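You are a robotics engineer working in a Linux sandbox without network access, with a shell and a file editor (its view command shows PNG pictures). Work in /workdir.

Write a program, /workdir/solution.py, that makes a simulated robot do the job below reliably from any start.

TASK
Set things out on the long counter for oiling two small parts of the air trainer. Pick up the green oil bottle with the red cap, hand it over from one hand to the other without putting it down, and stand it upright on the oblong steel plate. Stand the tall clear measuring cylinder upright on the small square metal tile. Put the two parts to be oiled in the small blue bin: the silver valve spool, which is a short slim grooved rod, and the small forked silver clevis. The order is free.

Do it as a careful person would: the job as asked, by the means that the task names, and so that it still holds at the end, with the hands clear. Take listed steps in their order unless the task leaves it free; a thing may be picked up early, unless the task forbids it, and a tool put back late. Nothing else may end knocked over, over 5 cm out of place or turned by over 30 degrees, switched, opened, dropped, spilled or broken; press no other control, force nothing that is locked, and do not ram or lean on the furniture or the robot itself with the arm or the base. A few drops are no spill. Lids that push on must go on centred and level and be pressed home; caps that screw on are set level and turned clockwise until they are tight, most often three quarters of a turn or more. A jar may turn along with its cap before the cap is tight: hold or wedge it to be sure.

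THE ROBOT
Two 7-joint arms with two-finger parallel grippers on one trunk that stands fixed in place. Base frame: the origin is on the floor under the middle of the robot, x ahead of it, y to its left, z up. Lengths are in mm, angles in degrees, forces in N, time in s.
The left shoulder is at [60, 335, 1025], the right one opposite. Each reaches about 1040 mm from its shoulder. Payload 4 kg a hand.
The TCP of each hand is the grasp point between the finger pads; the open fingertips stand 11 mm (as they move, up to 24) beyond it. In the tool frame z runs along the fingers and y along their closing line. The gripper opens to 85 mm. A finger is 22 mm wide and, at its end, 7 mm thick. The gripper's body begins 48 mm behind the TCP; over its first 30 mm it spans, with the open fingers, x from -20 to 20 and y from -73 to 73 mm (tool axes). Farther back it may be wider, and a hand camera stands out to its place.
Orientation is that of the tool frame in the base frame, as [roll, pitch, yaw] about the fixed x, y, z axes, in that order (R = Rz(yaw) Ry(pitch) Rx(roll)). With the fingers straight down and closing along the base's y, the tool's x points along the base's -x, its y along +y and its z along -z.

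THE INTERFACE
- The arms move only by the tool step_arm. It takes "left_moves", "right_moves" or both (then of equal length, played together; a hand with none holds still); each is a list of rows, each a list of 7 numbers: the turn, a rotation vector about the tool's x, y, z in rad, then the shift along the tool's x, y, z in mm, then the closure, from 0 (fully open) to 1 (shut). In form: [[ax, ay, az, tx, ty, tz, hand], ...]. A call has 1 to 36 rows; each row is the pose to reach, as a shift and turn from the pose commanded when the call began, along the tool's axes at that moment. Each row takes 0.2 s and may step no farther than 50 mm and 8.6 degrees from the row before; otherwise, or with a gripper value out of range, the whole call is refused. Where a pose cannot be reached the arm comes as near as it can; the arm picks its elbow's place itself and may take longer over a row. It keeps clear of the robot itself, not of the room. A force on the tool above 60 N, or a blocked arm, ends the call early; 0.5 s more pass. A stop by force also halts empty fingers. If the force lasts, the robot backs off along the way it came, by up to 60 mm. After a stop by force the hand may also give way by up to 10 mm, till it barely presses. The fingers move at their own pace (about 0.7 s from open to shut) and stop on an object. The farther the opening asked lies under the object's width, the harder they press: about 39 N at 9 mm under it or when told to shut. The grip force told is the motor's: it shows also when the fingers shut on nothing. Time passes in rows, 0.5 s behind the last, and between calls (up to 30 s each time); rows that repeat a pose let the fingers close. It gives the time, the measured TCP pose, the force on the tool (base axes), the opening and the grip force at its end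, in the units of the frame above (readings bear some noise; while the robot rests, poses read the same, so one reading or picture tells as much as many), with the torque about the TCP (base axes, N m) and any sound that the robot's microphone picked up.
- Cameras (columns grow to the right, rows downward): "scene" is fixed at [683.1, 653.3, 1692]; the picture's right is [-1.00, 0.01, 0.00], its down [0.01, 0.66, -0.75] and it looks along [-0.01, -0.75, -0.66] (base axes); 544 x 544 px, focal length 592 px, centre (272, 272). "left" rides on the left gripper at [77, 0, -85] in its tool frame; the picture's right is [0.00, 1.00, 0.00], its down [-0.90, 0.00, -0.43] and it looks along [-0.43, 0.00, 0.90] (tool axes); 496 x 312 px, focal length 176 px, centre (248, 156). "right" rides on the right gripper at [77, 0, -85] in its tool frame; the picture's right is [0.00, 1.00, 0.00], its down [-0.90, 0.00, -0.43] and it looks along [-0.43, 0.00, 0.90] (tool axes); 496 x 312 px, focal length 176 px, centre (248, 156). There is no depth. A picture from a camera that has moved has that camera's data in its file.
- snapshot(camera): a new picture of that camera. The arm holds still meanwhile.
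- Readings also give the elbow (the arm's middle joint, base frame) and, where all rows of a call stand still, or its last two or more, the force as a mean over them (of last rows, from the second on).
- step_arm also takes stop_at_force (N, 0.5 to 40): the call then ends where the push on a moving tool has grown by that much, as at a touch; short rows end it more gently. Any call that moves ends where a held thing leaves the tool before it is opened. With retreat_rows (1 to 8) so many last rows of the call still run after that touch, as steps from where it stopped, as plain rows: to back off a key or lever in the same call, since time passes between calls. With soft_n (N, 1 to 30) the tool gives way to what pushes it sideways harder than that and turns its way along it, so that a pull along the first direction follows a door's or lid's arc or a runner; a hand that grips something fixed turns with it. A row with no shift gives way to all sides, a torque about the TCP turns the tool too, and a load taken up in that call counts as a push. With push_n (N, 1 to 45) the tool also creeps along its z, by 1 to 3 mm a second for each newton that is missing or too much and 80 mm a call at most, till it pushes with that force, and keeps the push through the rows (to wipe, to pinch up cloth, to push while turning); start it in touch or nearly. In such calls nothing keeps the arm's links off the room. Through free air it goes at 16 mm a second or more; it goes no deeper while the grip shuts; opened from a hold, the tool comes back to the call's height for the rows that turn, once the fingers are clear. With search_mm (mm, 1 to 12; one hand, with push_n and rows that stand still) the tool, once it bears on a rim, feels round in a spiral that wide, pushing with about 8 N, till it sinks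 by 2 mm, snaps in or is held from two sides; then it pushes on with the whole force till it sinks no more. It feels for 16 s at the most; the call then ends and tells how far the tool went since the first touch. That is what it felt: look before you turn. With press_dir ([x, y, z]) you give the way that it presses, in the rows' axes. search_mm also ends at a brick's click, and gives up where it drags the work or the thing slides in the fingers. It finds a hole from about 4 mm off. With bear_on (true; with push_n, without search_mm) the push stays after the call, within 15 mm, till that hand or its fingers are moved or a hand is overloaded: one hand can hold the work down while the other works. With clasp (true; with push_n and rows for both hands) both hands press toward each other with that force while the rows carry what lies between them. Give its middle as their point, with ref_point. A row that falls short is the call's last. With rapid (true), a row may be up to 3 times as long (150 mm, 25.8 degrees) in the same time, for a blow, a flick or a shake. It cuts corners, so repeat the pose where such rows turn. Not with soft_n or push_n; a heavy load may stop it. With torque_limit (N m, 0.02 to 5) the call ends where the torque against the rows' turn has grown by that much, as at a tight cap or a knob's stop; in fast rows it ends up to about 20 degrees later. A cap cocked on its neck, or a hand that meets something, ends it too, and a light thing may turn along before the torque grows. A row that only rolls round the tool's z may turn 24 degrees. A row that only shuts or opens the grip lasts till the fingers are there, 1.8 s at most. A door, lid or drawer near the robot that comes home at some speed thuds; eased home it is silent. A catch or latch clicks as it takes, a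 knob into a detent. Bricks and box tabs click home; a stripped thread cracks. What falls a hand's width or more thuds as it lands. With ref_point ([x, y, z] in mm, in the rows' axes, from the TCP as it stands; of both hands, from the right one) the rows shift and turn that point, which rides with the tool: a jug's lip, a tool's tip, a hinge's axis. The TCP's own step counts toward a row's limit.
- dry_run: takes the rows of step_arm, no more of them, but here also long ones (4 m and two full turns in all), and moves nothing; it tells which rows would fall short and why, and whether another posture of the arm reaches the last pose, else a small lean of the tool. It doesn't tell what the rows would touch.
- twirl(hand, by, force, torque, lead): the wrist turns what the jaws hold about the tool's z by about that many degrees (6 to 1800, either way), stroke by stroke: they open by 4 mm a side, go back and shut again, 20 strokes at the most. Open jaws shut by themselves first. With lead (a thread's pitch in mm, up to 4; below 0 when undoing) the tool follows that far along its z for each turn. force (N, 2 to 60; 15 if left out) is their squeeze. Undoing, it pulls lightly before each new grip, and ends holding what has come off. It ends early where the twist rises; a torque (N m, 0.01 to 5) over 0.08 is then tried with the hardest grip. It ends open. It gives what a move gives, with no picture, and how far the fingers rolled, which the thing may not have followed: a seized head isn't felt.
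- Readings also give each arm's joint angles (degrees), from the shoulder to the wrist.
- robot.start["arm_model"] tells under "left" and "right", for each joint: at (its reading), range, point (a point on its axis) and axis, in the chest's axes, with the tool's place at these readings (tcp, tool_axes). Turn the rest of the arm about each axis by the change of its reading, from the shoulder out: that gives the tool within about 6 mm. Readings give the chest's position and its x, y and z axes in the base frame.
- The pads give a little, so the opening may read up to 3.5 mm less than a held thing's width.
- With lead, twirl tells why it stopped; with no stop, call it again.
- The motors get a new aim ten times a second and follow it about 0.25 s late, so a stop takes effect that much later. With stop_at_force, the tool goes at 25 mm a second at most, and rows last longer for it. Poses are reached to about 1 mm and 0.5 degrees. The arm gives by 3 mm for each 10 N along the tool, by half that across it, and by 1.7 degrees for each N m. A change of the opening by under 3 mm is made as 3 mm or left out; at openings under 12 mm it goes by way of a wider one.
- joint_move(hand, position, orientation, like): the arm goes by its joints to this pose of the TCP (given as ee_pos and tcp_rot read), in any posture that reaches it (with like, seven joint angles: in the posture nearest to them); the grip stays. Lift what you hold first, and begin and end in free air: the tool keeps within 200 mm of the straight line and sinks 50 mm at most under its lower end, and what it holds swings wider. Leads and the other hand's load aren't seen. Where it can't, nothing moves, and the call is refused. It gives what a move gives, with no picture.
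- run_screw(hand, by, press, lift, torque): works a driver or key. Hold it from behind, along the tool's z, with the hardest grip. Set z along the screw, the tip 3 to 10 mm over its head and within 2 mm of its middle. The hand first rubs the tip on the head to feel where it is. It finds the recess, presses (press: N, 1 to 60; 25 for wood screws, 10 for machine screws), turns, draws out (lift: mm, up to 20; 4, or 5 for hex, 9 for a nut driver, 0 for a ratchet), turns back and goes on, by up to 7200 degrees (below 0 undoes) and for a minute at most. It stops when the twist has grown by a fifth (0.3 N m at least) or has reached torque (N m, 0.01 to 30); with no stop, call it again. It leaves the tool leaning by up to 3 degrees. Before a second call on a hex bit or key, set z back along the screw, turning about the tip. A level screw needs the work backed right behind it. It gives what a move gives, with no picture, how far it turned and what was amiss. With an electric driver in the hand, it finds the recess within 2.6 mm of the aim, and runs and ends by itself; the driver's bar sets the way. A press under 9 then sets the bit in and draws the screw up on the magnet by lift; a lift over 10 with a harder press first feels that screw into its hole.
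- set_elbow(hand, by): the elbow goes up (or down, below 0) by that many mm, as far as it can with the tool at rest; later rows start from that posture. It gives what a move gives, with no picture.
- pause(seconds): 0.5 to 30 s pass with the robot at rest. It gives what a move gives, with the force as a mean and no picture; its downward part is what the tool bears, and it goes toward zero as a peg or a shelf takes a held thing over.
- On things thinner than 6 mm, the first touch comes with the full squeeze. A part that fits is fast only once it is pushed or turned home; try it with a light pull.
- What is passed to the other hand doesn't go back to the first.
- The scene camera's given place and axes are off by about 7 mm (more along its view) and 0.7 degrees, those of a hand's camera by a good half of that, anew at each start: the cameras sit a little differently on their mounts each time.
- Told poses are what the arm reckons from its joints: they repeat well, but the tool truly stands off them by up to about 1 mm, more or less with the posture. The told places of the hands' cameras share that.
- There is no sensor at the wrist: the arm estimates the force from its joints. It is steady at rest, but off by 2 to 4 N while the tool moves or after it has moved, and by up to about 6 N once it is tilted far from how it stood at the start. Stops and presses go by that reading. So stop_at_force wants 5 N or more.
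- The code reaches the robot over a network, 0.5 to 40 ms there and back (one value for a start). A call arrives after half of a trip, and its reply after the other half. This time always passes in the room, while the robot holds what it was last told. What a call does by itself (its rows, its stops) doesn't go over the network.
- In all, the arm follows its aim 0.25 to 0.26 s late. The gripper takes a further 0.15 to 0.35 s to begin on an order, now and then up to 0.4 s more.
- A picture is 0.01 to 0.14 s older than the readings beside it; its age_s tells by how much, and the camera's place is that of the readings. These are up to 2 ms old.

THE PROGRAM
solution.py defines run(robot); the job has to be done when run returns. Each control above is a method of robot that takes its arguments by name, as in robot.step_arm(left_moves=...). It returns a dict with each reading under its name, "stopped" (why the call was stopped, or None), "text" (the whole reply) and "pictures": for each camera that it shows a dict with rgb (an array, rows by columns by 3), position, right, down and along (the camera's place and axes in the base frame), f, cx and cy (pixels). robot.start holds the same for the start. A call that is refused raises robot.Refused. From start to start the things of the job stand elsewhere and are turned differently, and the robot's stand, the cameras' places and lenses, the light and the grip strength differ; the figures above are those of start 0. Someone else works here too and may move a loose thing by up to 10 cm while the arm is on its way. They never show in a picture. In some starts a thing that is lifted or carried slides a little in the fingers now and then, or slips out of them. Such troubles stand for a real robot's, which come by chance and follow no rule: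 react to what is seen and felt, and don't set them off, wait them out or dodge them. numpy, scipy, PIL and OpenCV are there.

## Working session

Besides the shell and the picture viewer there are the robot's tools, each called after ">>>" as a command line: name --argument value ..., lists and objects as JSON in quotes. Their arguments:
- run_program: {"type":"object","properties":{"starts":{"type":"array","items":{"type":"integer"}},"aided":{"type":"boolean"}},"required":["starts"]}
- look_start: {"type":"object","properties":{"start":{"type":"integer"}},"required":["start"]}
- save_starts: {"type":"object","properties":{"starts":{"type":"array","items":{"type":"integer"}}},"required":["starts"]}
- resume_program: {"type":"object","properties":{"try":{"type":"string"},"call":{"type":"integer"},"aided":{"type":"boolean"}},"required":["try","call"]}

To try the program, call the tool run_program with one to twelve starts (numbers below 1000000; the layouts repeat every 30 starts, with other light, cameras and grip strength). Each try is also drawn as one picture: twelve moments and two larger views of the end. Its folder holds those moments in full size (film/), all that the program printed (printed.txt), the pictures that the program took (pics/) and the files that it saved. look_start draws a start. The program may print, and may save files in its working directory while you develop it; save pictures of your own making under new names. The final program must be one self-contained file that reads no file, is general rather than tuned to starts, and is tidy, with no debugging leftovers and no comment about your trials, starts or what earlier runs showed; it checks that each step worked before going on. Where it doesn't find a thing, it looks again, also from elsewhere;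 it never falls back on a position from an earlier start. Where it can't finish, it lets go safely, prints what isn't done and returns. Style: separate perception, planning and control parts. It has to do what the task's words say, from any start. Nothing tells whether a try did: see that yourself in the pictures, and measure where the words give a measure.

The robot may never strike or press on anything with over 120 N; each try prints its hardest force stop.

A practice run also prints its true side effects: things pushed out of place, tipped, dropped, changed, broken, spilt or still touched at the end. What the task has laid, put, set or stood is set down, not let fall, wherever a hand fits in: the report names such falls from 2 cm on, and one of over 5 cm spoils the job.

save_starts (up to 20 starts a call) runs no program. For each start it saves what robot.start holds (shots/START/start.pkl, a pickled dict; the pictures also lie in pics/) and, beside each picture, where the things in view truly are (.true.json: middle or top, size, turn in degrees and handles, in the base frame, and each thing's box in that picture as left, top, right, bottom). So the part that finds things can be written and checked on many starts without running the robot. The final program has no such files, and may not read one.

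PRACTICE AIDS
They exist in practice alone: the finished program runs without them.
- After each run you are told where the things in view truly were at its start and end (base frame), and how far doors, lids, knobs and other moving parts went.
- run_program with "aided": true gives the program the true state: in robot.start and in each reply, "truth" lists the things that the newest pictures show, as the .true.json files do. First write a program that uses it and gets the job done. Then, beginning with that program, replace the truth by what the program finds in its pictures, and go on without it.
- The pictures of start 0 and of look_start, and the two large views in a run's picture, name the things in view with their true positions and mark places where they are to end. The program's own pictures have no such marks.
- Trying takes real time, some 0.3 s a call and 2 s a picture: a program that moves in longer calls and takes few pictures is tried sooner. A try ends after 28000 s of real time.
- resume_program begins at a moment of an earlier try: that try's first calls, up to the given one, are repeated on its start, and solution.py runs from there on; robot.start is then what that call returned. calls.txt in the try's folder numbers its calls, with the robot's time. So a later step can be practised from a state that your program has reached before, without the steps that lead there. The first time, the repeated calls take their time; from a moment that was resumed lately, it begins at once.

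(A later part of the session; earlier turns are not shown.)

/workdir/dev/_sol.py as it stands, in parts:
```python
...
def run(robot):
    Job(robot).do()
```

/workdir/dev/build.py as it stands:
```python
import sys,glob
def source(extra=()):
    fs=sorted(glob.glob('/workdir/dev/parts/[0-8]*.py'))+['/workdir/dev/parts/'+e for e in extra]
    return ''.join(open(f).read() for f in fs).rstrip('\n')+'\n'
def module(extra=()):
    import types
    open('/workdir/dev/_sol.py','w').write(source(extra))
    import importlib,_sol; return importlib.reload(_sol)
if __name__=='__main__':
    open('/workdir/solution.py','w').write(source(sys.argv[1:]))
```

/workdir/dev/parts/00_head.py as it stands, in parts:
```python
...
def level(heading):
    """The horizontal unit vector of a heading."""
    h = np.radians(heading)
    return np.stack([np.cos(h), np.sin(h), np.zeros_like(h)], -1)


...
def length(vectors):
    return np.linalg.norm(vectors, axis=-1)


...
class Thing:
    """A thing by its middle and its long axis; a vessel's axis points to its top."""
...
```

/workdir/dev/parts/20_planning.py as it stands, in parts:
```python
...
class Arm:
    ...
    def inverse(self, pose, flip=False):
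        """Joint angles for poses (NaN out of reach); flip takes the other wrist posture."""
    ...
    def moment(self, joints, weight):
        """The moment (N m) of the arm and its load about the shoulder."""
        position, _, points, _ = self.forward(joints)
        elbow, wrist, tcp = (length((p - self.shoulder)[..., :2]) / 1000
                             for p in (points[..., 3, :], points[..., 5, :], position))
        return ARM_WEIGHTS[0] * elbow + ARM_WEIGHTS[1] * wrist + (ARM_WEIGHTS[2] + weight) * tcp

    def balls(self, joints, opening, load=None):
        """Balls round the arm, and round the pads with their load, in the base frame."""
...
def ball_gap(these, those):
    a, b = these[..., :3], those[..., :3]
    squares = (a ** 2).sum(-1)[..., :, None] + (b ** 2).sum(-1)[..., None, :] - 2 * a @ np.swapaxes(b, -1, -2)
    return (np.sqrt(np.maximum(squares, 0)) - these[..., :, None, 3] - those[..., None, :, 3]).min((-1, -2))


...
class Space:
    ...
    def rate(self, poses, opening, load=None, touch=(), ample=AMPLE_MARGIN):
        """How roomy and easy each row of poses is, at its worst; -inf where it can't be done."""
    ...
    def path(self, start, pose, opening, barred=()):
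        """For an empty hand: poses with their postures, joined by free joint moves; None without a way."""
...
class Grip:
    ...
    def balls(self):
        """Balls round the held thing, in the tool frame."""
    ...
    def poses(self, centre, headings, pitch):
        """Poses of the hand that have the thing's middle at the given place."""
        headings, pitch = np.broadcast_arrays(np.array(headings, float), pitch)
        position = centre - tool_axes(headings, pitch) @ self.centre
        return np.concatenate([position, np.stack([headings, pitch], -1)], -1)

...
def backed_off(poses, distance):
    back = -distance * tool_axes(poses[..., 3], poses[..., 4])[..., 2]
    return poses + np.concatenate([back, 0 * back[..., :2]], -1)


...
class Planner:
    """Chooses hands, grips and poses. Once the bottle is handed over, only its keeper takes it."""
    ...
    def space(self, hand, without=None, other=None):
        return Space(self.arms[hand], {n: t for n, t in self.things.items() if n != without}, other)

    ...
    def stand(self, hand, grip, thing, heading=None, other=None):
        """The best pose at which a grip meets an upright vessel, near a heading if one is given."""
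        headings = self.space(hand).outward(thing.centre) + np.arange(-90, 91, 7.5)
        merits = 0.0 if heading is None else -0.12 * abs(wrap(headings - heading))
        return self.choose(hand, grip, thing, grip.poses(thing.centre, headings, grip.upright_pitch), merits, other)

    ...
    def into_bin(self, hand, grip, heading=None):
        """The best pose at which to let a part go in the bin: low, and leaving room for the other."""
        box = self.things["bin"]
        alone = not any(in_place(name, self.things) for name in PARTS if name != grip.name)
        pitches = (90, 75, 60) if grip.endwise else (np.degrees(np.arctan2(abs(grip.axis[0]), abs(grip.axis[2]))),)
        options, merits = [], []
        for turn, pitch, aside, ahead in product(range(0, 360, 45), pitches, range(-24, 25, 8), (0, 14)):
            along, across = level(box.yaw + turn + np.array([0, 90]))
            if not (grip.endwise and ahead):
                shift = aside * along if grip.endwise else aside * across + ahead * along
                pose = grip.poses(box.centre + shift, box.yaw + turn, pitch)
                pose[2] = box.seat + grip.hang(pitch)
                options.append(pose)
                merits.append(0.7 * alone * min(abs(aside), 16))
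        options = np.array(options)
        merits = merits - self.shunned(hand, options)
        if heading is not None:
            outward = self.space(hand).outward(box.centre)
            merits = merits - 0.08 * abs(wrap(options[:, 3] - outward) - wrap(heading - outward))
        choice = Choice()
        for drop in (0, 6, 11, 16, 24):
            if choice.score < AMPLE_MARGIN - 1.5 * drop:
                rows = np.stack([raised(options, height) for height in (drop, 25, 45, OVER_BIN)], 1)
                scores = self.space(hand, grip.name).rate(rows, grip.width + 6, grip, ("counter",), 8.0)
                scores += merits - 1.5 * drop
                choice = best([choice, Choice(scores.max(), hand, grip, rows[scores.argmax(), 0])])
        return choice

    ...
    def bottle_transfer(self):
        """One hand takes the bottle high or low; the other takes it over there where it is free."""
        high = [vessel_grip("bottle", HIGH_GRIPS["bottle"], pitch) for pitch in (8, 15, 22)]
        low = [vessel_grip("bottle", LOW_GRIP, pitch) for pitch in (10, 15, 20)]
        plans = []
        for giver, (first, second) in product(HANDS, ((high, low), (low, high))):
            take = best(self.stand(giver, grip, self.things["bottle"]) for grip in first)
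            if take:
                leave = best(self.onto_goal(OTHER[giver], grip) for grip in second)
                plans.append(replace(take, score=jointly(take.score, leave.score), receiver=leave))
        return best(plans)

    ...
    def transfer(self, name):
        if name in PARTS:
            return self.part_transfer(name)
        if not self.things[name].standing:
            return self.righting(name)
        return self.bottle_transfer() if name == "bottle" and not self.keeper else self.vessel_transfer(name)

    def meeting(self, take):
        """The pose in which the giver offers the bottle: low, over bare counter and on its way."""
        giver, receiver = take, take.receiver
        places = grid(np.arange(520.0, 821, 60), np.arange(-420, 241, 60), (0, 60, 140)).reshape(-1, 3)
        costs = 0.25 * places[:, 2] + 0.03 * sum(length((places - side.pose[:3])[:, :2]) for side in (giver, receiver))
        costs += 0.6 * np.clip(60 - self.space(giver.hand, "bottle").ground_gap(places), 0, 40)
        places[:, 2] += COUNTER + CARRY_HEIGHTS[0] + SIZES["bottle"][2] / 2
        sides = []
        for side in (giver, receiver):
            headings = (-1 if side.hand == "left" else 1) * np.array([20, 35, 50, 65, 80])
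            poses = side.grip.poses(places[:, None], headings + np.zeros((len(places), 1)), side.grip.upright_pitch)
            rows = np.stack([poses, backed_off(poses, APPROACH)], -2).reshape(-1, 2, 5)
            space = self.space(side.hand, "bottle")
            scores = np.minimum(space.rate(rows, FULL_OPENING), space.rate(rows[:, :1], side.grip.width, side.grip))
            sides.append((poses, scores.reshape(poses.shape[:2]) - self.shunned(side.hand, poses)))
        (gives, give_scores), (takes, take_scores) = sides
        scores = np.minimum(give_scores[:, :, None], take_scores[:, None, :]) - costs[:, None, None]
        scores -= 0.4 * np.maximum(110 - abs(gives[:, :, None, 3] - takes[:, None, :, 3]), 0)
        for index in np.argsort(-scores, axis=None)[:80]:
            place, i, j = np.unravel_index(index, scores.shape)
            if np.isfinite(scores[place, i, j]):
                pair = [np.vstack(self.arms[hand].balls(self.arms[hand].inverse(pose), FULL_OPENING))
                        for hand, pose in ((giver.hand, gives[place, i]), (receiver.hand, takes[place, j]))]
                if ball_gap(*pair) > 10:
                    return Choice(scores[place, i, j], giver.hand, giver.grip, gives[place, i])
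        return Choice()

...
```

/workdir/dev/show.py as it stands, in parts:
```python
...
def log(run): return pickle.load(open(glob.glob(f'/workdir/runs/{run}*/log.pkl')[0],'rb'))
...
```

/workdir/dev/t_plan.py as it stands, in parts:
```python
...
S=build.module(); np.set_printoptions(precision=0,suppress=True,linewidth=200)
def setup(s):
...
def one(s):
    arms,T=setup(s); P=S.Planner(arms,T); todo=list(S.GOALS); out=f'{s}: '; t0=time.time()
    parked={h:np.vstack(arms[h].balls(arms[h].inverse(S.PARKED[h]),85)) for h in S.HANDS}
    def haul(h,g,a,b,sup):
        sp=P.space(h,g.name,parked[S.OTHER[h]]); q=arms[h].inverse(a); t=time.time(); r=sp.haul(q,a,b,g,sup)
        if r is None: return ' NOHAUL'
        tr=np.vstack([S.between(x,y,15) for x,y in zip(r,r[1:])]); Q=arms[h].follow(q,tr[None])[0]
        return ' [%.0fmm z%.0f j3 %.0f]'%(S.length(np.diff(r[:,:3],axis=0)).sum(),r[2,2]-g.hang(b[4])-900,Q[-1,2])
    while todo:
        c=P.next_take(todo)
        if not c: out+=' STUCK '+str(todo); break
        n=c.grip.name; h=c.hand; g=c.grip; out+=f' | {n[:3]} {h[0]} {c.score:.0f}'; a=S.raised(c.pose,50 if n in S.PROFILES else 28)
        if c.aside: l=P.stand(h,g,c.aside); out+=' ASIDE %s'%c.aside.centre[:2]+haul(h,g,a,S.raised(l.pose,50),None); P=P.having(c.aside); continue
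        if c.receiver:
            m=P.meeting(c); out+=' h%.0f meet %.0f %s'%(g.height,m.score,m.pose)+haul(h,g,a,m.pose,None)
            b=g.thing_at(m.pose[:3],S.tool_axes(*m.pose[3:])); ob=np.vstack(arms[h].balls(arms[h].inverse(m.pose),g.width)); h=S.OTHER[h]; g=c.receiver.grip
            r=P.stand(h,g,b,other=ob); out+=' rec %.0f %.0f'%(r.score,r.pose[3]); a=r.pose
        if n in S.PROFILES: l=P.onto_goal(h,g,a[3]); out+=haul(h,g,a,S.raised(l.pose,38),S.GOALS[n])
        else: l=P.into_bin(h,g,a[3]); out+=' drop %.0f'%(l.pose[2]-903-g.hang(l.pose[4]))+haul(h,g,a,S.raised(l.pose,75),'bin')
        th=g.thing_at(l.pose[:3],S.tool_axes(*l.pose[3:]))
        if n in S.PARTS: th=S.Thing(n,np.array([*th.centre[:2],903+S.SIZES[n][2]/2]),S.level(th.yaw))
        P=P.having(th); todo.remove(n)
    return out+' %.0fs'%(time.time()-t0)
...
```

```bash
cd /workdir/dev; sed -n 283,424p parts/20_planning.py; cat show.py truth.py
```

```text
            for i, j in zip(route, route[1:]):
                if (i, j) not in checked and not self.passable(nodes[i], nodes[j], opening):
                    costs[i, j] = costs[j, i] = 0
                    break
                checked.add((i, j))
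            else:
                return [(poses[i], nodes[i]) for i in route[1:]]
        return None

    def routes(self, start, goal, grip):
        """The corners of ways that rise to a height, bend once and come down at the goal."""
        first, last = self.outward(start), self.outward(goal)
        goal = goal.copy()
        goal[3] = start[3] + wrap(last - first) + wrap(goal[3] - last) - wrap(start[3] - first)
        aside = np.array([*level(heading_of(goal - start) + 90), 0, 0])
        hang = max(grip.hang(start[4]), grip.hang(goal[4]))
        routes = []
        for height, share, offset, turn in product(
                CARRY_HEIGHTS, (0.25, 0.5, 0.75), (0, -40, 40, -85, 85, -145, 145, -220, 220), (0, -25, 25)):
            via = start + share * (goal - start) + offset * aside + (0, 0, 0, turn, 0)
            route = np.array([start, start, via, goal, goal])
            route[1:4, 2] = np.maximum(route[1:4, 2] - (6, 1000, 6), COUNTER + height + hang - 6) + 6
            routes.append(route)
        return np.array(routes)

    def haul(self, joints, start, goal, grip, support):
        """The corners of a free way for a load: low and over bare counter if it can be; None without a way."""
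        routes = self.routes(start, goal, grip)
        tracks = np.concatenate([np.linspace(routes[:, i], routes[:, i + 1], count, False, axis=1)
                                 for i, count in enumerate((3, 12, 12, 3))] + [routes[:, 4:]], 1)
        legs = np.diff(routes, axis=1)
        costs = (length(legs[..., :3]) + 0.5 * abs(legs[..., 2]) + 1.5 * length(legs[..., 3:])).sum(-1)
        ground = self.ground_gap(tracks[..., :3], [support]) - grip.width / 2
        costs += 12 * np.clip(np.minimum(ground[:, [0, -1]].min(-1), 20) - ground.min(-1), 0, 25)
        costs += 5 * np.maximum(min(start[0], goal[0], SAFE_FROM_EDGE) - tracks[..., 0].min(-1), 0)
        for batch in np.array_split(np.argsort(costs), 14):
            postures = self.arm.follow(joints, tracks[batch])
            room = self.spare_room(postures, grip.width, grip, HAUL_MARGIN)
            missed = length(self.arm.forward(postures)[0] - tracks[batch, :, :3]).max(-1)
            able = (room > 0) & (missed < 12) & (self.arm.slack(postures)[:, 3:].min((-1, -2)) > 1)
            able &= self.arm.moment(postures, WEIGHTS[grip.name])[:, 3:].max(-1) < MOST_MOMENT + 0.5
            if able.any():
                return routes[batch[np.where(able, costs[batch] - 3 * np.minimum(room, 12), np.inf).argmin()]]
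        return None


# --------------------------------------------------------------------------
# Planning: grips and the order of the work
# --------------------------------------------------------------------------

APPROACH = 85.0
LIFT = 28.0
OVER_BIN = 75.0
TIP_GAP = 2.0
HIGH_GRIPS = {"bottle": 88.0, "cylinder": 95.0}
LOW_GRIP = 38.0
HIGHEST_HOLD = {"bottle": 116.0, "cylinder": 150.0}
PLATE_LEEWAY = 20.0
PARKED = {"left": np.array([360.0, 380, 1230, -15, 55]), "right": np.array([350.0, -500, 1230, 10, 55])}


@dataclass
class Grip:
    """How a hand holds a thing: the thing's middle and long axis in the tool frame."""

    name: str
    width: float
    centre: np.ndarray
    axis: np.ndarray
    merit: float = 0.0

    @property
    def opening(self):
        """The opening with which the fingers come and go."""
        return min(FULL_OPENING, self.width + (35 if self.name in PROFILES else 24))

    @property
    def upright_pitch(self):
        return np.degrees(np.arctan2(-self.axis[2], self.axis[0]))

    @property
    def height(self):
        """How far over a vessel's foot the pads hold it."""
        return SIZES[self.name][2] / 2 - self.centre @ self.axis

    @property
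    def endwise(self):
        return abs(self.axis[1]) > 0.7

    @cached_property
    def balls(self):
        """Balls round the held thing, in the tool frame."""
        if self.name not in PROFILES:
            long, _, thick = SIZES[self.name]
            spots = np.linspace(thick - long, long - thick, 5) / 2
            return np.array([(*(self.centre + s * self.axis), thick / 2) for s in spots])
        half = SIZES[self.name][2] / 2
        radius = SIZES[self.name][0] / 2
        across = np.array([(0, 1, 0), np.cross(self.axis, (0, 1, 0))])
        rim = (radius - 6) * level(np.arange(0, 360, 45))[:, :2] @ across + (6 - half) * self.axis
        core = [(*(self.centre + (h - half) * self.axis), radius_at(self.name, h))
                for h in np.linspace(radius, 2 * half - 12, 7)]
        return np.array(core + [(*(self.centre + point), 6) for point in rim])

    def hang(self, pitch):
        """How far the load or the fingertips reach below the TCP."""
        ends = carried(np.vstack([pad_balls(self.width), self.balls]), np.zeros(3), tool_axes(0.0, pitch))
        return (ends[:, 3] - ends[:, 2]).max()

    def poses(self, centre, headings, pitch):
        """Poses of the hand that have the thing's middle at the given place."""
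        headings, pitch = np.broadcast_arrays(np.array(headings, float), pitch)
        position = centre - tool_axes(headings, pitch) @ self.centre
        return np.concatenate([position, np.stack([headings, pitch], -1)], -1)

    def thing_at(self, position, axes):
        """The held thing, with the tool at that pose."""
        return Thing(self.name, position + axes @ self.centre, axes @ self.axis)


def vessel_grip(name, height, pitch):
    """A grip round an upright vessel, at a height over its foot."""
    axes = tool_axes(0.0, pitch)
    centre = (SIZES[name][2] / 2 - height) * UP + (1 if name == "bottle" else 4, 0, 0)
    return Grip(name, 2 * radius_at(name, height), centre @ axes, UP @ axes, 0.3 * (pitch - 30))


def part_grip(name, endwise, pitch):
    """A grip on a lying part, by its ends or across, with the fingertips just over the surface."""
    width, middle = SIZES[name][0 if endwise else 1], SIZES[name][2] / 2
    tip, p = fingertip(width), np.radians(pitch)
    corner = tip * np.array([np.cos(p), 0, -np.sin(p)]) - PAD_HALF_WIDTH * np.array([np.sin(p), 0, np.cos(p)])
    rise = middle - TIP_GAP
    behind = rise / np.tan(p)
    before = min(rise * np.tan(p), 2 * PAD_HALF_WIDTH / np.sin(p) - behind)
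    axes = tool_axes(0.0, pitch)
    centre = corner + ((before - behind) / 2, 0, rise)
    axis = np.array([0.0, 1, 0]) if endwise else axes[0]
    return Grip(name, width, centre @ axes, axis, -0.25 * abs(85 - pitch) - 10 * endwise)


def backed_off(poses, distance):
import pickle,sys,glob,numpy as np
np.set_printoptions(precision=1,suppress=True,linewidth=200)
def log(run): return pickle.load(open(glob.glob(f'/workdir/runs/{run}*/log.pkl')[0],'rb'))
if __name__=='__main__':
    L=log(sys.argv[1]); a,b=int(sys.argv[2]),int(sys.argv[3]); thing=sys.argv[4] if len(sys.argv)>4 else None
    for i in range(a,min(b+1,len(L))):
        n,k,r,T=L[i][:4]
        tr=f" | {np.array(T[thing]['centre'])} y{T[thing]['yaw']:.0f} t{T[thing]['tilt']} age{i-T[thing]['call']}" if thing in T else ''
        if n=='snapshot': print(i,'snap',k['camera'],tr); continue
        h=k.get('hand') or ('left' if 'left_moves' in k else 'right')
        if h+'_ee_pos' not in r: print(i,n); continue
        print(i,n[:5],h[0],'t%.0f'%r['t'],np.array(r[h+'_ee_pos']),np.array(r[h+'_tcp_rot'])[1:],'F',np.array(r[h+'_contact_force']),'o',r[h+'_opening'],r[h+'_grasp_force'],(r['stopped'] or '')[:70],tr)
import json,pickle,glob,os
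def load(s):
    d=pickle.load(open(f'/workdir/shots/{s}/start.pkl','rb'))
    seen={}
    for c in ['scene','left','right']:
      for t in json.load(open(f'/workdir/shots/{s}/pics/000_{c}.true.json'))['things']:
        seen.setdefault(t['name'],t)
    return d,seen
import numpy as np
NAMES={'air tool oil can':'bottle','steel slide plate':'plate','measuring cylinder':'cylinder','polished metal tile':'tile','valve spool':'spool','rod clevis':'clevis','parts bin':'bin','power supply box':'supply','valve body':'valve'}
def things(S,seen):
    T={NAMES[n]:S.Thing(NAMES[n],np.array(t['centre']),t['yaw']) for n,t in seen.items() if n in NAMES and 'centre' in t}
    if 'bin' not in T and 'bin blue' in seen: T['bin']=S.resting('bin',seen['bin blue']['top'],900,seen['bin blue']['yaw'])
    sp=T['spool'].centre
    T['supply']=S.resting('supply',sp,900,-98)
    T.setdefault('valve',S.resting('valve',[sp[0],sp[1]-800],900,-90))
    return T
```

```bash
cd /workdir/dev; sed -i 's/merits = merits - self.shunned(hand, options)/merits = np.array(merits) - self.shunned(hand, options)/' parts/20_planning.py; export OMP_NUM_THREADS=1 OPENBLAS_NUM_THREADS=1; time python3 t_plan.py 2>&1 | tail -40
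```

```text
multiprocessing.pool.RemoteTraceback: 
"""
Traceback (most recent call last):
  File "/workdir/dev/t_plan.py", line 26, in one
    m=P.meeting(c); out+=' h%.0f meet %.0f %s'%(g.height,m.score,m.pose)+haul(h,g,a,m.pose,None)
                                                                         ~~~~^^^^^^^^^^^^^^^^^^^
  File "/workdir/dev/t_plan.py", line 16, in haul
    sp=P.space(h,g.name,parked[S.OTHER[h]]); q=arms[h].inverse(a); t=time.time(); r=sp.haul(q,a,b,g,sup)
                                                                                    ~~~~~~~^^^^^^^^^^^^^
  File "/workdir/dev/_sol.py", line 884, in haul
    routes = self.routes(start, goal, grip)
  File "/workdir/dev/_sol.py", line 868, in routes
    first, last = self.outward(start), self.outward(goal)
                                       ~~~~~~~~~~~~^^^^^^
  File "/workdir/dev/_sol.py", line 768, in outward
    return heading_of(place[..., :3] - self.arm.shoulder)
                      ~~~~~^^^^^^^^^
TypeError: 'NoneType' object is not subscriptable
"""

The above exception was the direct cause of the following exception:

Traceback (most recent call last):
  File "/workdir/dev/t_plan.py", line 38, in <module>
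    for o in p.imap(one,[int(a) for a in sys.argv[1:]] or range(20)): print(o)
             ~~~~~~^^^^^^^^^^^^^^^^^^^^^^^^^^^^^^^^^^^^^^^^^^^^^^^^^
TypeError: 'NoneType' object is not subscriptable
real	0m3.870s
user	0m6.560s
sys	0m0.205s
```

```bash
cd /workdir/dev; export OMP_NUM_THREADS=1 OPENBLAS_NUM_THREADS=1; cat > /tmp/a.py <<'E'
import sys; sys.path.insert(0,'/workdir/dev')
from t_plan import *
arms,T=setup(0); P=S.Planner(arms,T)
c=P.transfer('bottle'); print(c.hand,c.score,c.grip.height,c.grip.upright_pitch,c.receiver.grip.height,c.receiver.grip.upright_pitch)
place=np.array([640,-100,900+50+85.])
for hg in (20,35,50,65,80):
  o=[]
  for hr in (20,35,50,65,80):
    pair=[]
    for side,h in ((c,hg),(c.receiver,hr)):
        p=side.grip.poses(place,[(-1 if side.hand=='left' else 1)*h],side.grip.upright_pitch)[0]
        q=arms[side.hand].inverse(p); pair.append(np.vstack(arms[side.hand].balls(q,85)))
        r=P.space(side.hand,'bottle').rate(np.stack([p,S.backed_off(p,85)])[None],85)[0]
        o.append('%.0f'%r)
    o.append('g%.0f |'%S.ball_gap(*pair))
  print(*o)
E
python3 /tmp/a.py
```

```text
left 24.56981825241747 88.0 22.0 38.0 20.0
33 25 g-12 | 33 25 g-5 | 33 31 g-0 | 33 30 g2 | 33 -inf g1 |
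35 25 g-5 | 35 25 g-0 | 35 31 g1 | 35 30 g2 | 35 -inf g3 |
33 25 g-0 | 33 25 g1 | 33 31 g2 | 33 30 g3 | 33 -inf g2 |
31 25 g2 | 31 25 g2 | 31 31 g3 | 31 30 g3 | 31 -inf g7 |
31 25 g4 | 31 25 g4 | 31 31 g4 | 31 30 g8 | 31 -inf g9 |
```

```bash
cd /workdir/dev; export OMP_NUM_THREADS=1 OPENBLAS_NUM_THREADS=1; sed -i 's/^LOW_GRIP = 38.0/LOW_GRIP = 35.0/; s/for pitch in (10, 15, 20)\]/for pitch in (10, 14, 18)]/; s/if ball_gap(\*pair) > 10:/if ball_gap(*pair) > 4:/' parts/20_planning.py; time python3 t_plan.py 2>&1 | tail -40
```

```text
0:  | bot l 18 h88 meet 16 [ 519. -359. 1038.  -50.   22.] [78mm z50 j3 16] rec -5 56 [407mm z50 j3 -10] | cyl r 30 [571mm z50 j3 -43] | cle r 35 drop -0 [263mm z75 j3 -3] | spo l -0 drop 11 [412mm z76 j3 -34] 6s
multiprocessing.pool.RemoteTraceback: 
"""
Traceback (most recent call last):
  File "/workdir/dev/t_plan.py", line 21, in one
    c=P.next_take(todo)
  File "/workdir/dev/_sol.py", line 1270, in next_take
    steps = self.best_order(names)
  File "/workdir/dev/_sol.py", line 1247, in best_order
    return dict(steps(max(permutations(names), key=rating)))
                      ~~~^^^^^^^^^^^^^^^^^^^^^^^^^^^^^^^^^
  File "/workdir/dev/_sol.py", line 1243, in rating
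    scores = np.maximum([choice.score for _, choice in steps(order)], -1000)
                                                       ~~~~~^^^^^^^
  File "/workdir/dev/_sol.py", line 1239, in steps
    known[name, moved] = self.having(*map(self.on_goal, moved)).transfer(name)
                         ~~~~~~~~~~~~~~~~~~~~~~~~~~~~~~~~~~~~~~~~~~~~~~~^^^^^^
  File "/workdir/dev/_sol.py", line 1197, in transfer
    return self.part_transfer(name)
           ~~~~~~~~~~~~~~~~~~^^^^^^
  File "/workdir/dev/_sol.py", line 1158, in part_transfer
    leave = self.into_bin(hand, take.grip)
  File "/workdir/dev/_sol.py", line 1103, in into_bin
    box = self.things["bin"]
          ~~~~~~~~~~~^^^^^^^
KeyError: 'bin'
"""

The above exception was the direct cause of the following exception:

Traceback (most recent call last):
  File "/workdir/dev/t_plan.py", line 38, in <module>
    for o in p.imap(one,[int(a) for a in sys.argv[1:]] or range(20)): print(o)
             ~~~~~~^^^^^^^^^^^^^^^^^^^^^^^^^^^^^^^^^^^^^^^^^^^^^^^^^
KeyError: 'bin'
real	0m6.807s
user	0m12.233s
sys	0m0.495s
```

```bash
cd /workdir/dev; export OMP_NUM_THREADS=1 OPENBLAS_NUM_THREADS=1; cat > /tmp/a.py <<'E'
import sys,glob; sys.path.insert(0,'/workdir/dev')
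from t_plan import *
for s in range(20):
    arms,T=setup(s); print(s,[n for n in S.SIZES if n not in T], glob.glob(f'/workdir/runs/*start{s}/log.pkl')[-1:])
E
python3 /tmp/a.py; ls /workdir/shots /workdir/runs
```

```text
0 [] ['/workdir/runs/005_start0/log.pkl']
1 ['bin'] ['/workdir/runs/005_start1/log.pkl']
2 [] []
3 [] ['/workdir/runs/006_start3/log.pkl']
4 [] ['/workdir/runs/006_start4/log.pkl']
5 [] ['/workdir/runs/006_start5/log.pkl']
6 [] ['/workdir/runs/006_start6/log.pkl']
7 [] ['/workdir/runs/006_start7/log.pkl']
8 [] ['/workdir/runs/006_start8/log.pkl']
9 [] ['/workdir/runs/006_start9/log.pkl']
10 [] ['/workdir/runs/006_start10/log.pkl']
11 [] []
12 [] []
13 [] []
14 [] []
15 [] []
16 [] []
17 [] []
18 [] []
19 [] []
/workdir/runs:
002_start0
003_start0
004_start0
005_start0
005_start1
006_start10
006_start3
006_start4
006_start5
006_start6
006_start7
006_start8
006_start9

/workdir/shots:
0
1
10
11
12
13
14
15
16
17
18
19
2
3
4
5
6
7
8
9
```

```bash
cd /workdir/dev; export OMP_NUM_THREADS=1 OPENBLAS_NUM_THREADS=1; python3 - <<'E'
import re
s=open('t_plan.py').read()
s=s.replace("    sp=T['spool'].centre\n","    if 'bin' not in T:\n        import show; t=show.log('005_start1')[19][3]['bin']; T['bin']=S.Thing('bin',np.array(t['centre'],float),S.level(float(t['yaw'])))\n    sp=T['spool'].centre\n")
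s=s.replace("m=P.meeting(c); out+=","m=P.meeting(c)\n            if not m: out+=' NOMEET'; break\n            out+=")
s=s.replace("r=P.stand(h,g,b,other=ob); out+=","r=P.stand(h,g,b,other=ob)\n            if not r: out+=' NOREC'; break\n            out+=")
open('t_plan.py','w').write(s)
E
time python3 t_plan.py 2>&1 | tail -40
```

```text
0:  | bot l 18 h88 meet 16 [ 519. -359. 1038.  -50.   22.] [78mm z50 j3 16] rec -5 56 [407mm z50 j3 -10] | cyl r 30 [571mm z50 j3 -43] | cle r 35 drop -0 [263mm z75 j3 -3] | spo l -0 drop 11 [412mm z76 j3 -34] 7s
1:  | cyl r 36 [255mm z50 j3 -19] | bot r -1 h35 meet 23 [ 759.6 -180.9  985.    65.    18. ] [105mm z50 j3 -18] rec -9 -29 [127mm z50 j3 -9] | cle l 17 drop 6 [500mm z50 j3 -4] | spo l -0 drop 11 [202mm z76 j3 -5] 6s
2:  | bot r 8 ASIDE [ 755. -140.] [629mm z75 j3 60] | bot l 8 h88 meet 15 [ 639.6 -179.1 1038.   -65.    22. ] [121mm z50 j3 -58] rec -4 67 [430mm z50 j3 18] | cyl r 31 [104mm z50 j3 -0] | cle r 27 drop 11 [318mm z50 j3 7] | spo l -3 drop 11 [279mm z76 j3 23] 18s
3:  | bot r 1 h88 meet 20 [ 580. -361. 1038.   65.   22.] [471mm z200 j3 104] rec 3 -68 [176mm z50 j3 19] | cyl r 34 [615mm z50 j3 41] | cle r 34 drop 0 [420mm z50 j3 16] | spo l -4 drop 24 [216mm z76 j3 -10] 7s
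4:  | bot r 16 ASIDE [ 530. -420.] [438mm z115 j3 76] | bot l 16 h88 meet 22 [ 579. -359. 1038.  -50.   22.] [78mm z50 j3 8] rec -6 49 [185mm z50 j3 -1] | cyl l 32 [376mm z50 j3 -20] | cle l 22 drop -0 [198mm z75 j3 -2] | spo l 1 drop 6 [268mm z76 j3 -2] 9s
5:  | bot l 18 h88 meet 20 [ 520. -179. 1038.  -65.   22.] [50mm z50 j3 -39] rec 0 93 [302mm z50 j3 3] | cyl l 36 [589mm z50 j3 -0] | cle l 35 drop -0 [210mm z75 j3 8] | spo l 0 drop 11 [323mm z76 j3 26] 7s
6:  | cyl l 36 [598mm z50 j3 -32] | bot r 10 h88 meet 19 [ 579.6 -360.9 1038.    65.    22. ] [215mm z50 j3 -8] rec 3 -68 [162mm z50 j3 3] | cle l 35 drop -0 [167mm z75 j3 9] | spo l -0 drop 11 [457mm z76 j3 9] 7s
7:  | bot r 17 h88 meet 23 [ 640. -301. 1038.   65.   22.] [112mm z50 j3 -48] rec 2 -47 [162mm z50 j3 -23] | cyl l 34 [263mm z50 j3 21] | cle l 34 drop -0 [187mm z75 j3 -5] | spo l 13 drop 6 [370mm z75 j3 -16] 7s
8:  | bot r -2 h35 meet 13 [ 639.4 -300.8  985.    50.    18. ] [345mm z50 j3 -13] rec -7 -47 [225mm z50 j3 -0] | cyl r 36 [274mm z50 j3 -2] | cle l 26 drop 0 [242mm z50 j3 7] | spo l -4 drop 24 [411mm z76 j3 -6] 6s
9:  | bot r 17 ASIDE [ 605. -350.] [63mm z50 j3 -1] | cle l 31 drop -0 [225mm z75 j3 5] | cyl l 36 [207mm z50 j3 1] | bot l 19 h88 meet 20 [ 639.6 -299.1 1038.   -65.    22. ] [61mm z50 j3 -47] rec -3 63 [295mm z50 j3 12] | spo l 4 drop 6 [214mm z75 j3 31] 14s
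10:  | bot r 2 h35 meet 10 [ 520. -361.  985.   65.   18.] [324mm z50 j3 -10] rec -2 -79 [507mm z115 j3 7] | cyl l 36 [169mm z50 j3 -0] | cle r 34 drop 0 [471mm z50 j3 -13] | spo l -2 drop 11 [359mm z76 j3 -9] 7s
11:  | cyl l 36 [313mm z50 j3 -30] | cle l 32 drop 0 [377mm z50 j3 10] | bot r 14 h88 meet 11 [ 699.  -61. 1038.   50.   22.] [430mm z50 j3 -59] rec -1 -31 [224mm z50 j3 3] | spo l -2 drop 11 [305mm z76 j3 7] 6s
12:  | cle r 35 drop -0 [469mm z50 j3 2] | cyl l 33 [215mm z50 j3 -14] | bot l 18 h88 meet 15 [ 519. -359. 1038.  -50.   22.] [51mm z50 j3 16] rec -5 56 [451mm z50 j3 -4] | spo l -0 drop 11 [555mm z201 j3 -40] 10s
13:  | bot r 19 h88 meet 23 [ 699.8 -181.  1038.    80.    22. ] [452mm z200 j3 -67] rec 4 -91 [108mm z50 j3 13] | cyl l 36 [598mm z50 j3 -60] | cle l 35 drop -0 [179mm z75 j3 10] | spo l -2 drop 11 [488mm z76 j3 -40] 10s
14:  | cyl l 35 [395mm z50 j3 -30] | cle l 31 drop 0 [206mm z75 j3 -15] | bot l 19 h88 meet 18 [ 700. -179. 1038.  -65.   22.] [240mm z50 j3 5] rec -3 66 [175mm z50 j3 14] | spo l 5 drop 11 [244mm z115 j3 11] 6s
15:  | bot r 15 ASIDE [ 605. -350.] [74mm z50 j3 -4] | cyl r 32 [328mm z50 j3 -10] | bot l 19 h88 meet 22 [ 639.6 -299.1 1038.   -65.    22. ] [61mm z50 j3 -47] rec -3 63 [216mm z50 j3 11] | cle l 29 drop 11 [356mm z50 j3 6] | spo l -9 drop 24 [253mm z75 j3 15] 10s
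16:  | cyl l 32 [282mm z50 j3 -87] | bot l 14 h88 meet 16 [ 700. -119. 1038.  -65.   22.] [344mm z50 j3 -78] rec -2 93 [185mm z50 j3 15] | cle l 34 drop 0 [256mm z75 j3 11] | spo l 3 drop 11 [234mm z75 j3 3] 5s
17:  | cle l 34 drop 0 [221mm z75 j3 6] | bot r 14 h88 meet 12 [ 820.  -61. 1038.   65.   22.] [226mm z50 j3 -96] rec 1 -42 [153mm z50 j3 19] | cyl l 28 [98mm z50 j3 -18] | spo l 0 drop 11 [480mm z76 j3 -6] 9s
18:  | cyl l 36 [410mm z50 j3 -43] | bot r 15 h88 meet 22 [ 699.4 -180.8 1038.    50.    22. ] [155mm z50 j3 -87] rec -1 -54 [119mm z50 j3 90] | cle r 34 drop 6 [331mm z50 j3 4] | spo l 5 drop 11 [241mm z115 j3 -2] 7s
19:  | bot r 15 h88 meet 18 [ 519.6 -360.9 1038.    65.    22. ] [87mm z50 j3 -4] rec 5 -94 [336mm z50 j3 4] | cyl r 35 [628mm z50 j3 65] | cle r 35 drop -0 [288mm z75 j3 5] | spo l 2 drop 11 [430mm z75 j3 9] 6s
real	1m24.459s
user	2m29.449s
sys	0m7.115s
```

```bash
cd /workdir/dev; export OMP_NUM_THREADS=1 OPENBLAS_NUM_THREADS=1; cat > /tmp/a.py <<'E'
import sys; sys.path.insert(0,'/workdir/dev')
from t_plan import *
for s in range(20):
    arms,T=setup(s); o=f'{s:2d}'
    for n in ('bottle','plate'):
        c=T[n].centre; o+=f' {n} {c[:2]} L{S.length((c-arms["left"].shoulder)[:2]):5.0f} R{S.length((c-arms["right"].shoulder)[:2]):5.0f}'
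    print(o,'yaw %.0f'%T['plate'].yaw, arms['left'].shoulder)
a=arms['left']; print(a.upper,a.fore,a.hand)
for d in range(860,1060,20):
    print(d,[(lambda q:'%.1f/%.1f e%.0f'%(a.moment(q,0),a.moment(q,4.5),q[3]))(a.inverse(np.array([60+d,335,z,0,p]))) for z,p in ((935,10),(988,8),(988,15),(988,0),(1010,3))])
E
python3 /tmp/a.py
```

```text
 0 bottle [ 477. -425.] L  862 R  428 plate [ 858. -147.] L  930 R  819 yaw -132 [  60.  330. 1025.]
 1 bottle [ 774. -285.] L  942 R  715 plate [ 883. -119.] L  938 R  850 yaw 22 [  60.   330.2 1024.8]
 2 bottle [ 857. -612.] L 1234 R  845 plate [ 945. -418.] L 1159 R  889 yaw 38 [  60.1  329.9 1024.8]
 3 bottle [ 494. -510.] L  945 R  470 plate [ 736. -282.] L  912 R  678 yaw -66 [  60.1  330.  1024.6]
 4 bottle [ 563. -516.] L  984 R  536 plate [ 765. -349.] L  979 R  705 yaw 122 [  60.2  330.  1024.7]
 5 bottle [ 481. -211.] L  686 R  437 plate [ 821. -142.] L  895 R  784 yaw -23 [  60.   330.  1024.8]
 6 bottle [ 545. -572.] L 1024 R  542 plate [ 701. -252.] L  866 R  646 yaw 170 [  60.1  329.9 1024.9]
 7 bottle [ 710. -389.] L  969 R  653 plate [ 699. -172.] L  813 R  658 yaw 85 [  60.   330.1 1024.9]
 8 bottle [ 516. -622.] L 1056 R  542 plate [ 829. -177.] L  921 R  784 yaw -115 [  59.9  330.2 1024.7]
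 9 bottle [ 633. -407.] L  934 R  578 plate [ 897. -154.] L  967 R  855 yaw 149 [  60.   330.  1024.9]
10 bottle [ 794. -535.] L 1134 R  762 plate [ 833. -169.] L  920 R  790 yaw 12 [  60.   330.  1024.7]
11 bottle [ 698. -484.] L 1034 R  656 plate [888.  63.] L  870 R  917 yaw 82 [  60.   330.  1024.9]
12 bottle [ 489. -401.] L  848 R  435 plate [835. -37.] L  858 R  829 yaw 141 [  59.9  330.  1024.7]
13 bottle [ 643. -292.] L  853 R  584 plate [746. -81.] L  800 R  730 yaw -19 [  59.9  330.1 1024.6]
14 bottle [ 460. -188.] L  655 R  424 plate [ 866. -238.] L  986 R  811 yaw 68 [  60.   330.1 1024.7]
15 bottle [ 659. -400.] L  944 R  603 plate [ 855. -279.] L 1002 R  797 yaw 134 [  59.8  330.  1024.8]
16 bottle [ 456. -273.] L  721 R  400 plate [888. -71.] L  920 R  867 yaw -132 [  60.1  329.9 1024.9]
17 bottle [ 878. -279.] L 1020 R  820 plate [894.  74.] L  873 R  927 yaw 151 [  59.9  330.  1024.7]
18 bottle [ 738. -332.] L  948 R  678 plate [649. -72.] L  713 R  643 yaw 49 [  60.1  330.1 1024.9]
19 bottle [ 475. -435.] L  870 R  428 plate [ 739. -118.] L  814 R  711 yaw -175 [  59.9  330.  1024.9]
420.7671374203378 314.38616743633725 309.499980490036
860 ['27.5/31.4 e83', '27.1/31.0 e83', '27.0/30.9 e81', '27.4/31.2 e84', '27.1/31.0 e84']
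880 ['28.2/32.2 e78', '27.9/31.8 e78', '27.8/31.8 e76', '28.1/32.1 e79', '27.9/31.8 e79']
900 ['29.0/33.0 e72', '28.7/32.7 e73', '28.6/32.7 e71', '28.9/32.9 e74', '28.6/32.7 e74']
920 ['29.7/33.9 e67', '29.4/33.6 e68', '29.4/33.6 e65', '29.6/33.7 e68', '29.4/33.5 e68']
940 ['30.5/34.7 e61', '30.2/34.4 e62', '30.2/34.5 e59', '30.4/34.6 e62', '30.2/34.4 e62']
960 ['31.2/35.6 e54', '31.0/35.3 e55', '31.0/35.4 e52', '31.1/35.4 e56', '30.9/35.3 e56']
980 ['32.0/36.4 e47', '31.8/36.2 e48', '31.9/36.3 e44', '31.9/36.3 e49', '31.7/36.1 e49']
1000 ['32.7/37.2 e38', '32.6/37.1 e39', '32.7/37.2 e35', '32.6/37.1 e40', '32.5/37.0 e40']
1020 ['33.5/38.1 e26', '33.4/38.0 e28', '33.5/38.1 e22', '33.4/38.0 e29', '33.3/37.9 e30']
1040 ['nan/nan enan', '34.2/38.8 e7', 'nan/nan enan', '34.1/38.8 e11', '34.1/38.8 e12']
```

```bash
cd /workdir/dev; export OMP_NUM_THREADS=1 OPENBLAS_NUM_THREADS=1; for s in 3 4 7 9; do echo == $s; cat ../runs/006_start$s/printed.txt | head -8; done; python3 - <<'E'
import show,numpy as np
for s in (4,9,7):
    L=show.log(f'006_start{s}/'[:-1]); 
    idx=[i for i,(n,k,r,T) in enumerate(L) if n=='step_arm' and 'left_moves' in k and 60<r['left_opening']<69 and r['left_grasp_force']>20]
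    print(s,idx[:4])
    if idx:
        import subprocess; print(subprocess.run(f'python3 show.py 006_start{s} {idx[0]-1} {idx[0]+4} bottle',shell=True,capture_output=True,text=True).stdout)
E
```

```text
== 3
a move was refused: it found no way there; nothing moved
== 4
  call 30 step_arm stopped in row 5 (left hand): the arm was blocked; the commanded pose is now the measured one
the left hand stopped in row 5 (left hand): the arm was blocked; the commanded pose is now the measured one
== 7
a move was refused: it found no way there; nothing moved
== 9
  call 99 in hand bottle [-25.4   0.9  21.2] tilt 3 age 1
no way to move the spool
no way to move the spool
no way to move the spool
no way to move the spool
no way to move the spool
4 [29, 30]
28 step_ l t50 [ 561.9 -513.5 1009.1] [-68.1 -59.6] F [-1.4 -1.4 -3.1] o 72.4 0.1   | [ 563. -516.  985.] y12 t0 age0
29 step_ l t52 [ 561.5 -513.6 1009.2] [-68.1 -59.7] F [-2.4 -2.  -2.8] o 67.2 42.8   | [ 563. -516.  985.] y12 t0 age0
30 step_ l t54 [ 562.7 -514.5 1010.2] [-66.6 -59. ] F [-2.2  0.8 -5.3] o 67.2 42.7 stopped in row 5 (left hand): the arm was blocked; the commanded pose   | [ 564. -516.  986.] y12 t2 age0

9 [91, 92]
90 step_ l t135 [ 631.4 -405.7 1010.1] [-67.9 -52.3] F [-3.4 -0.8  0.8] o 72.0 0.1   | [ 633. -407.  985.] y45 t0 age0
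91 step_ l t137 [ 631.4 -405.6 1010.2] [-67.9 -52.2] F [-3.2 -0.6  0.9] o 67.6 33.9   | [ 633. -407.  985.] y45 t0 age0
92 step_ l t138 [ 632.  -405.5 1041.7] [-68.5 -52.3] F [-2.5 -2.1  1.5] o 68.1 33.8   | [ 638. -412.  985.] y29 t0 age0
93 joint l t142 [ 542.5  -56.6 1142. ] [-40.2 -62.5] F [-0.8  1.2 -7. ] o 68.1 33.7   | [ 535.  -42. 1086.] y19 t25 age0
94 joint l t146 [ 500.3    2.5 1099.2] [-67.9 -80.2] F [-2.3 -2.3 -4.7] o 68.1 33.6   | [ 502.  -10. 1043.] y1 t3 age0
95 joint r t151 [ 485.8  -80.6 1069.1] [-69.8  80. ] F [-1.   1.1  0.6] o 85.1 0.1   | [ 501.  -10. 1043.] y1 t3 age0

7 []
```

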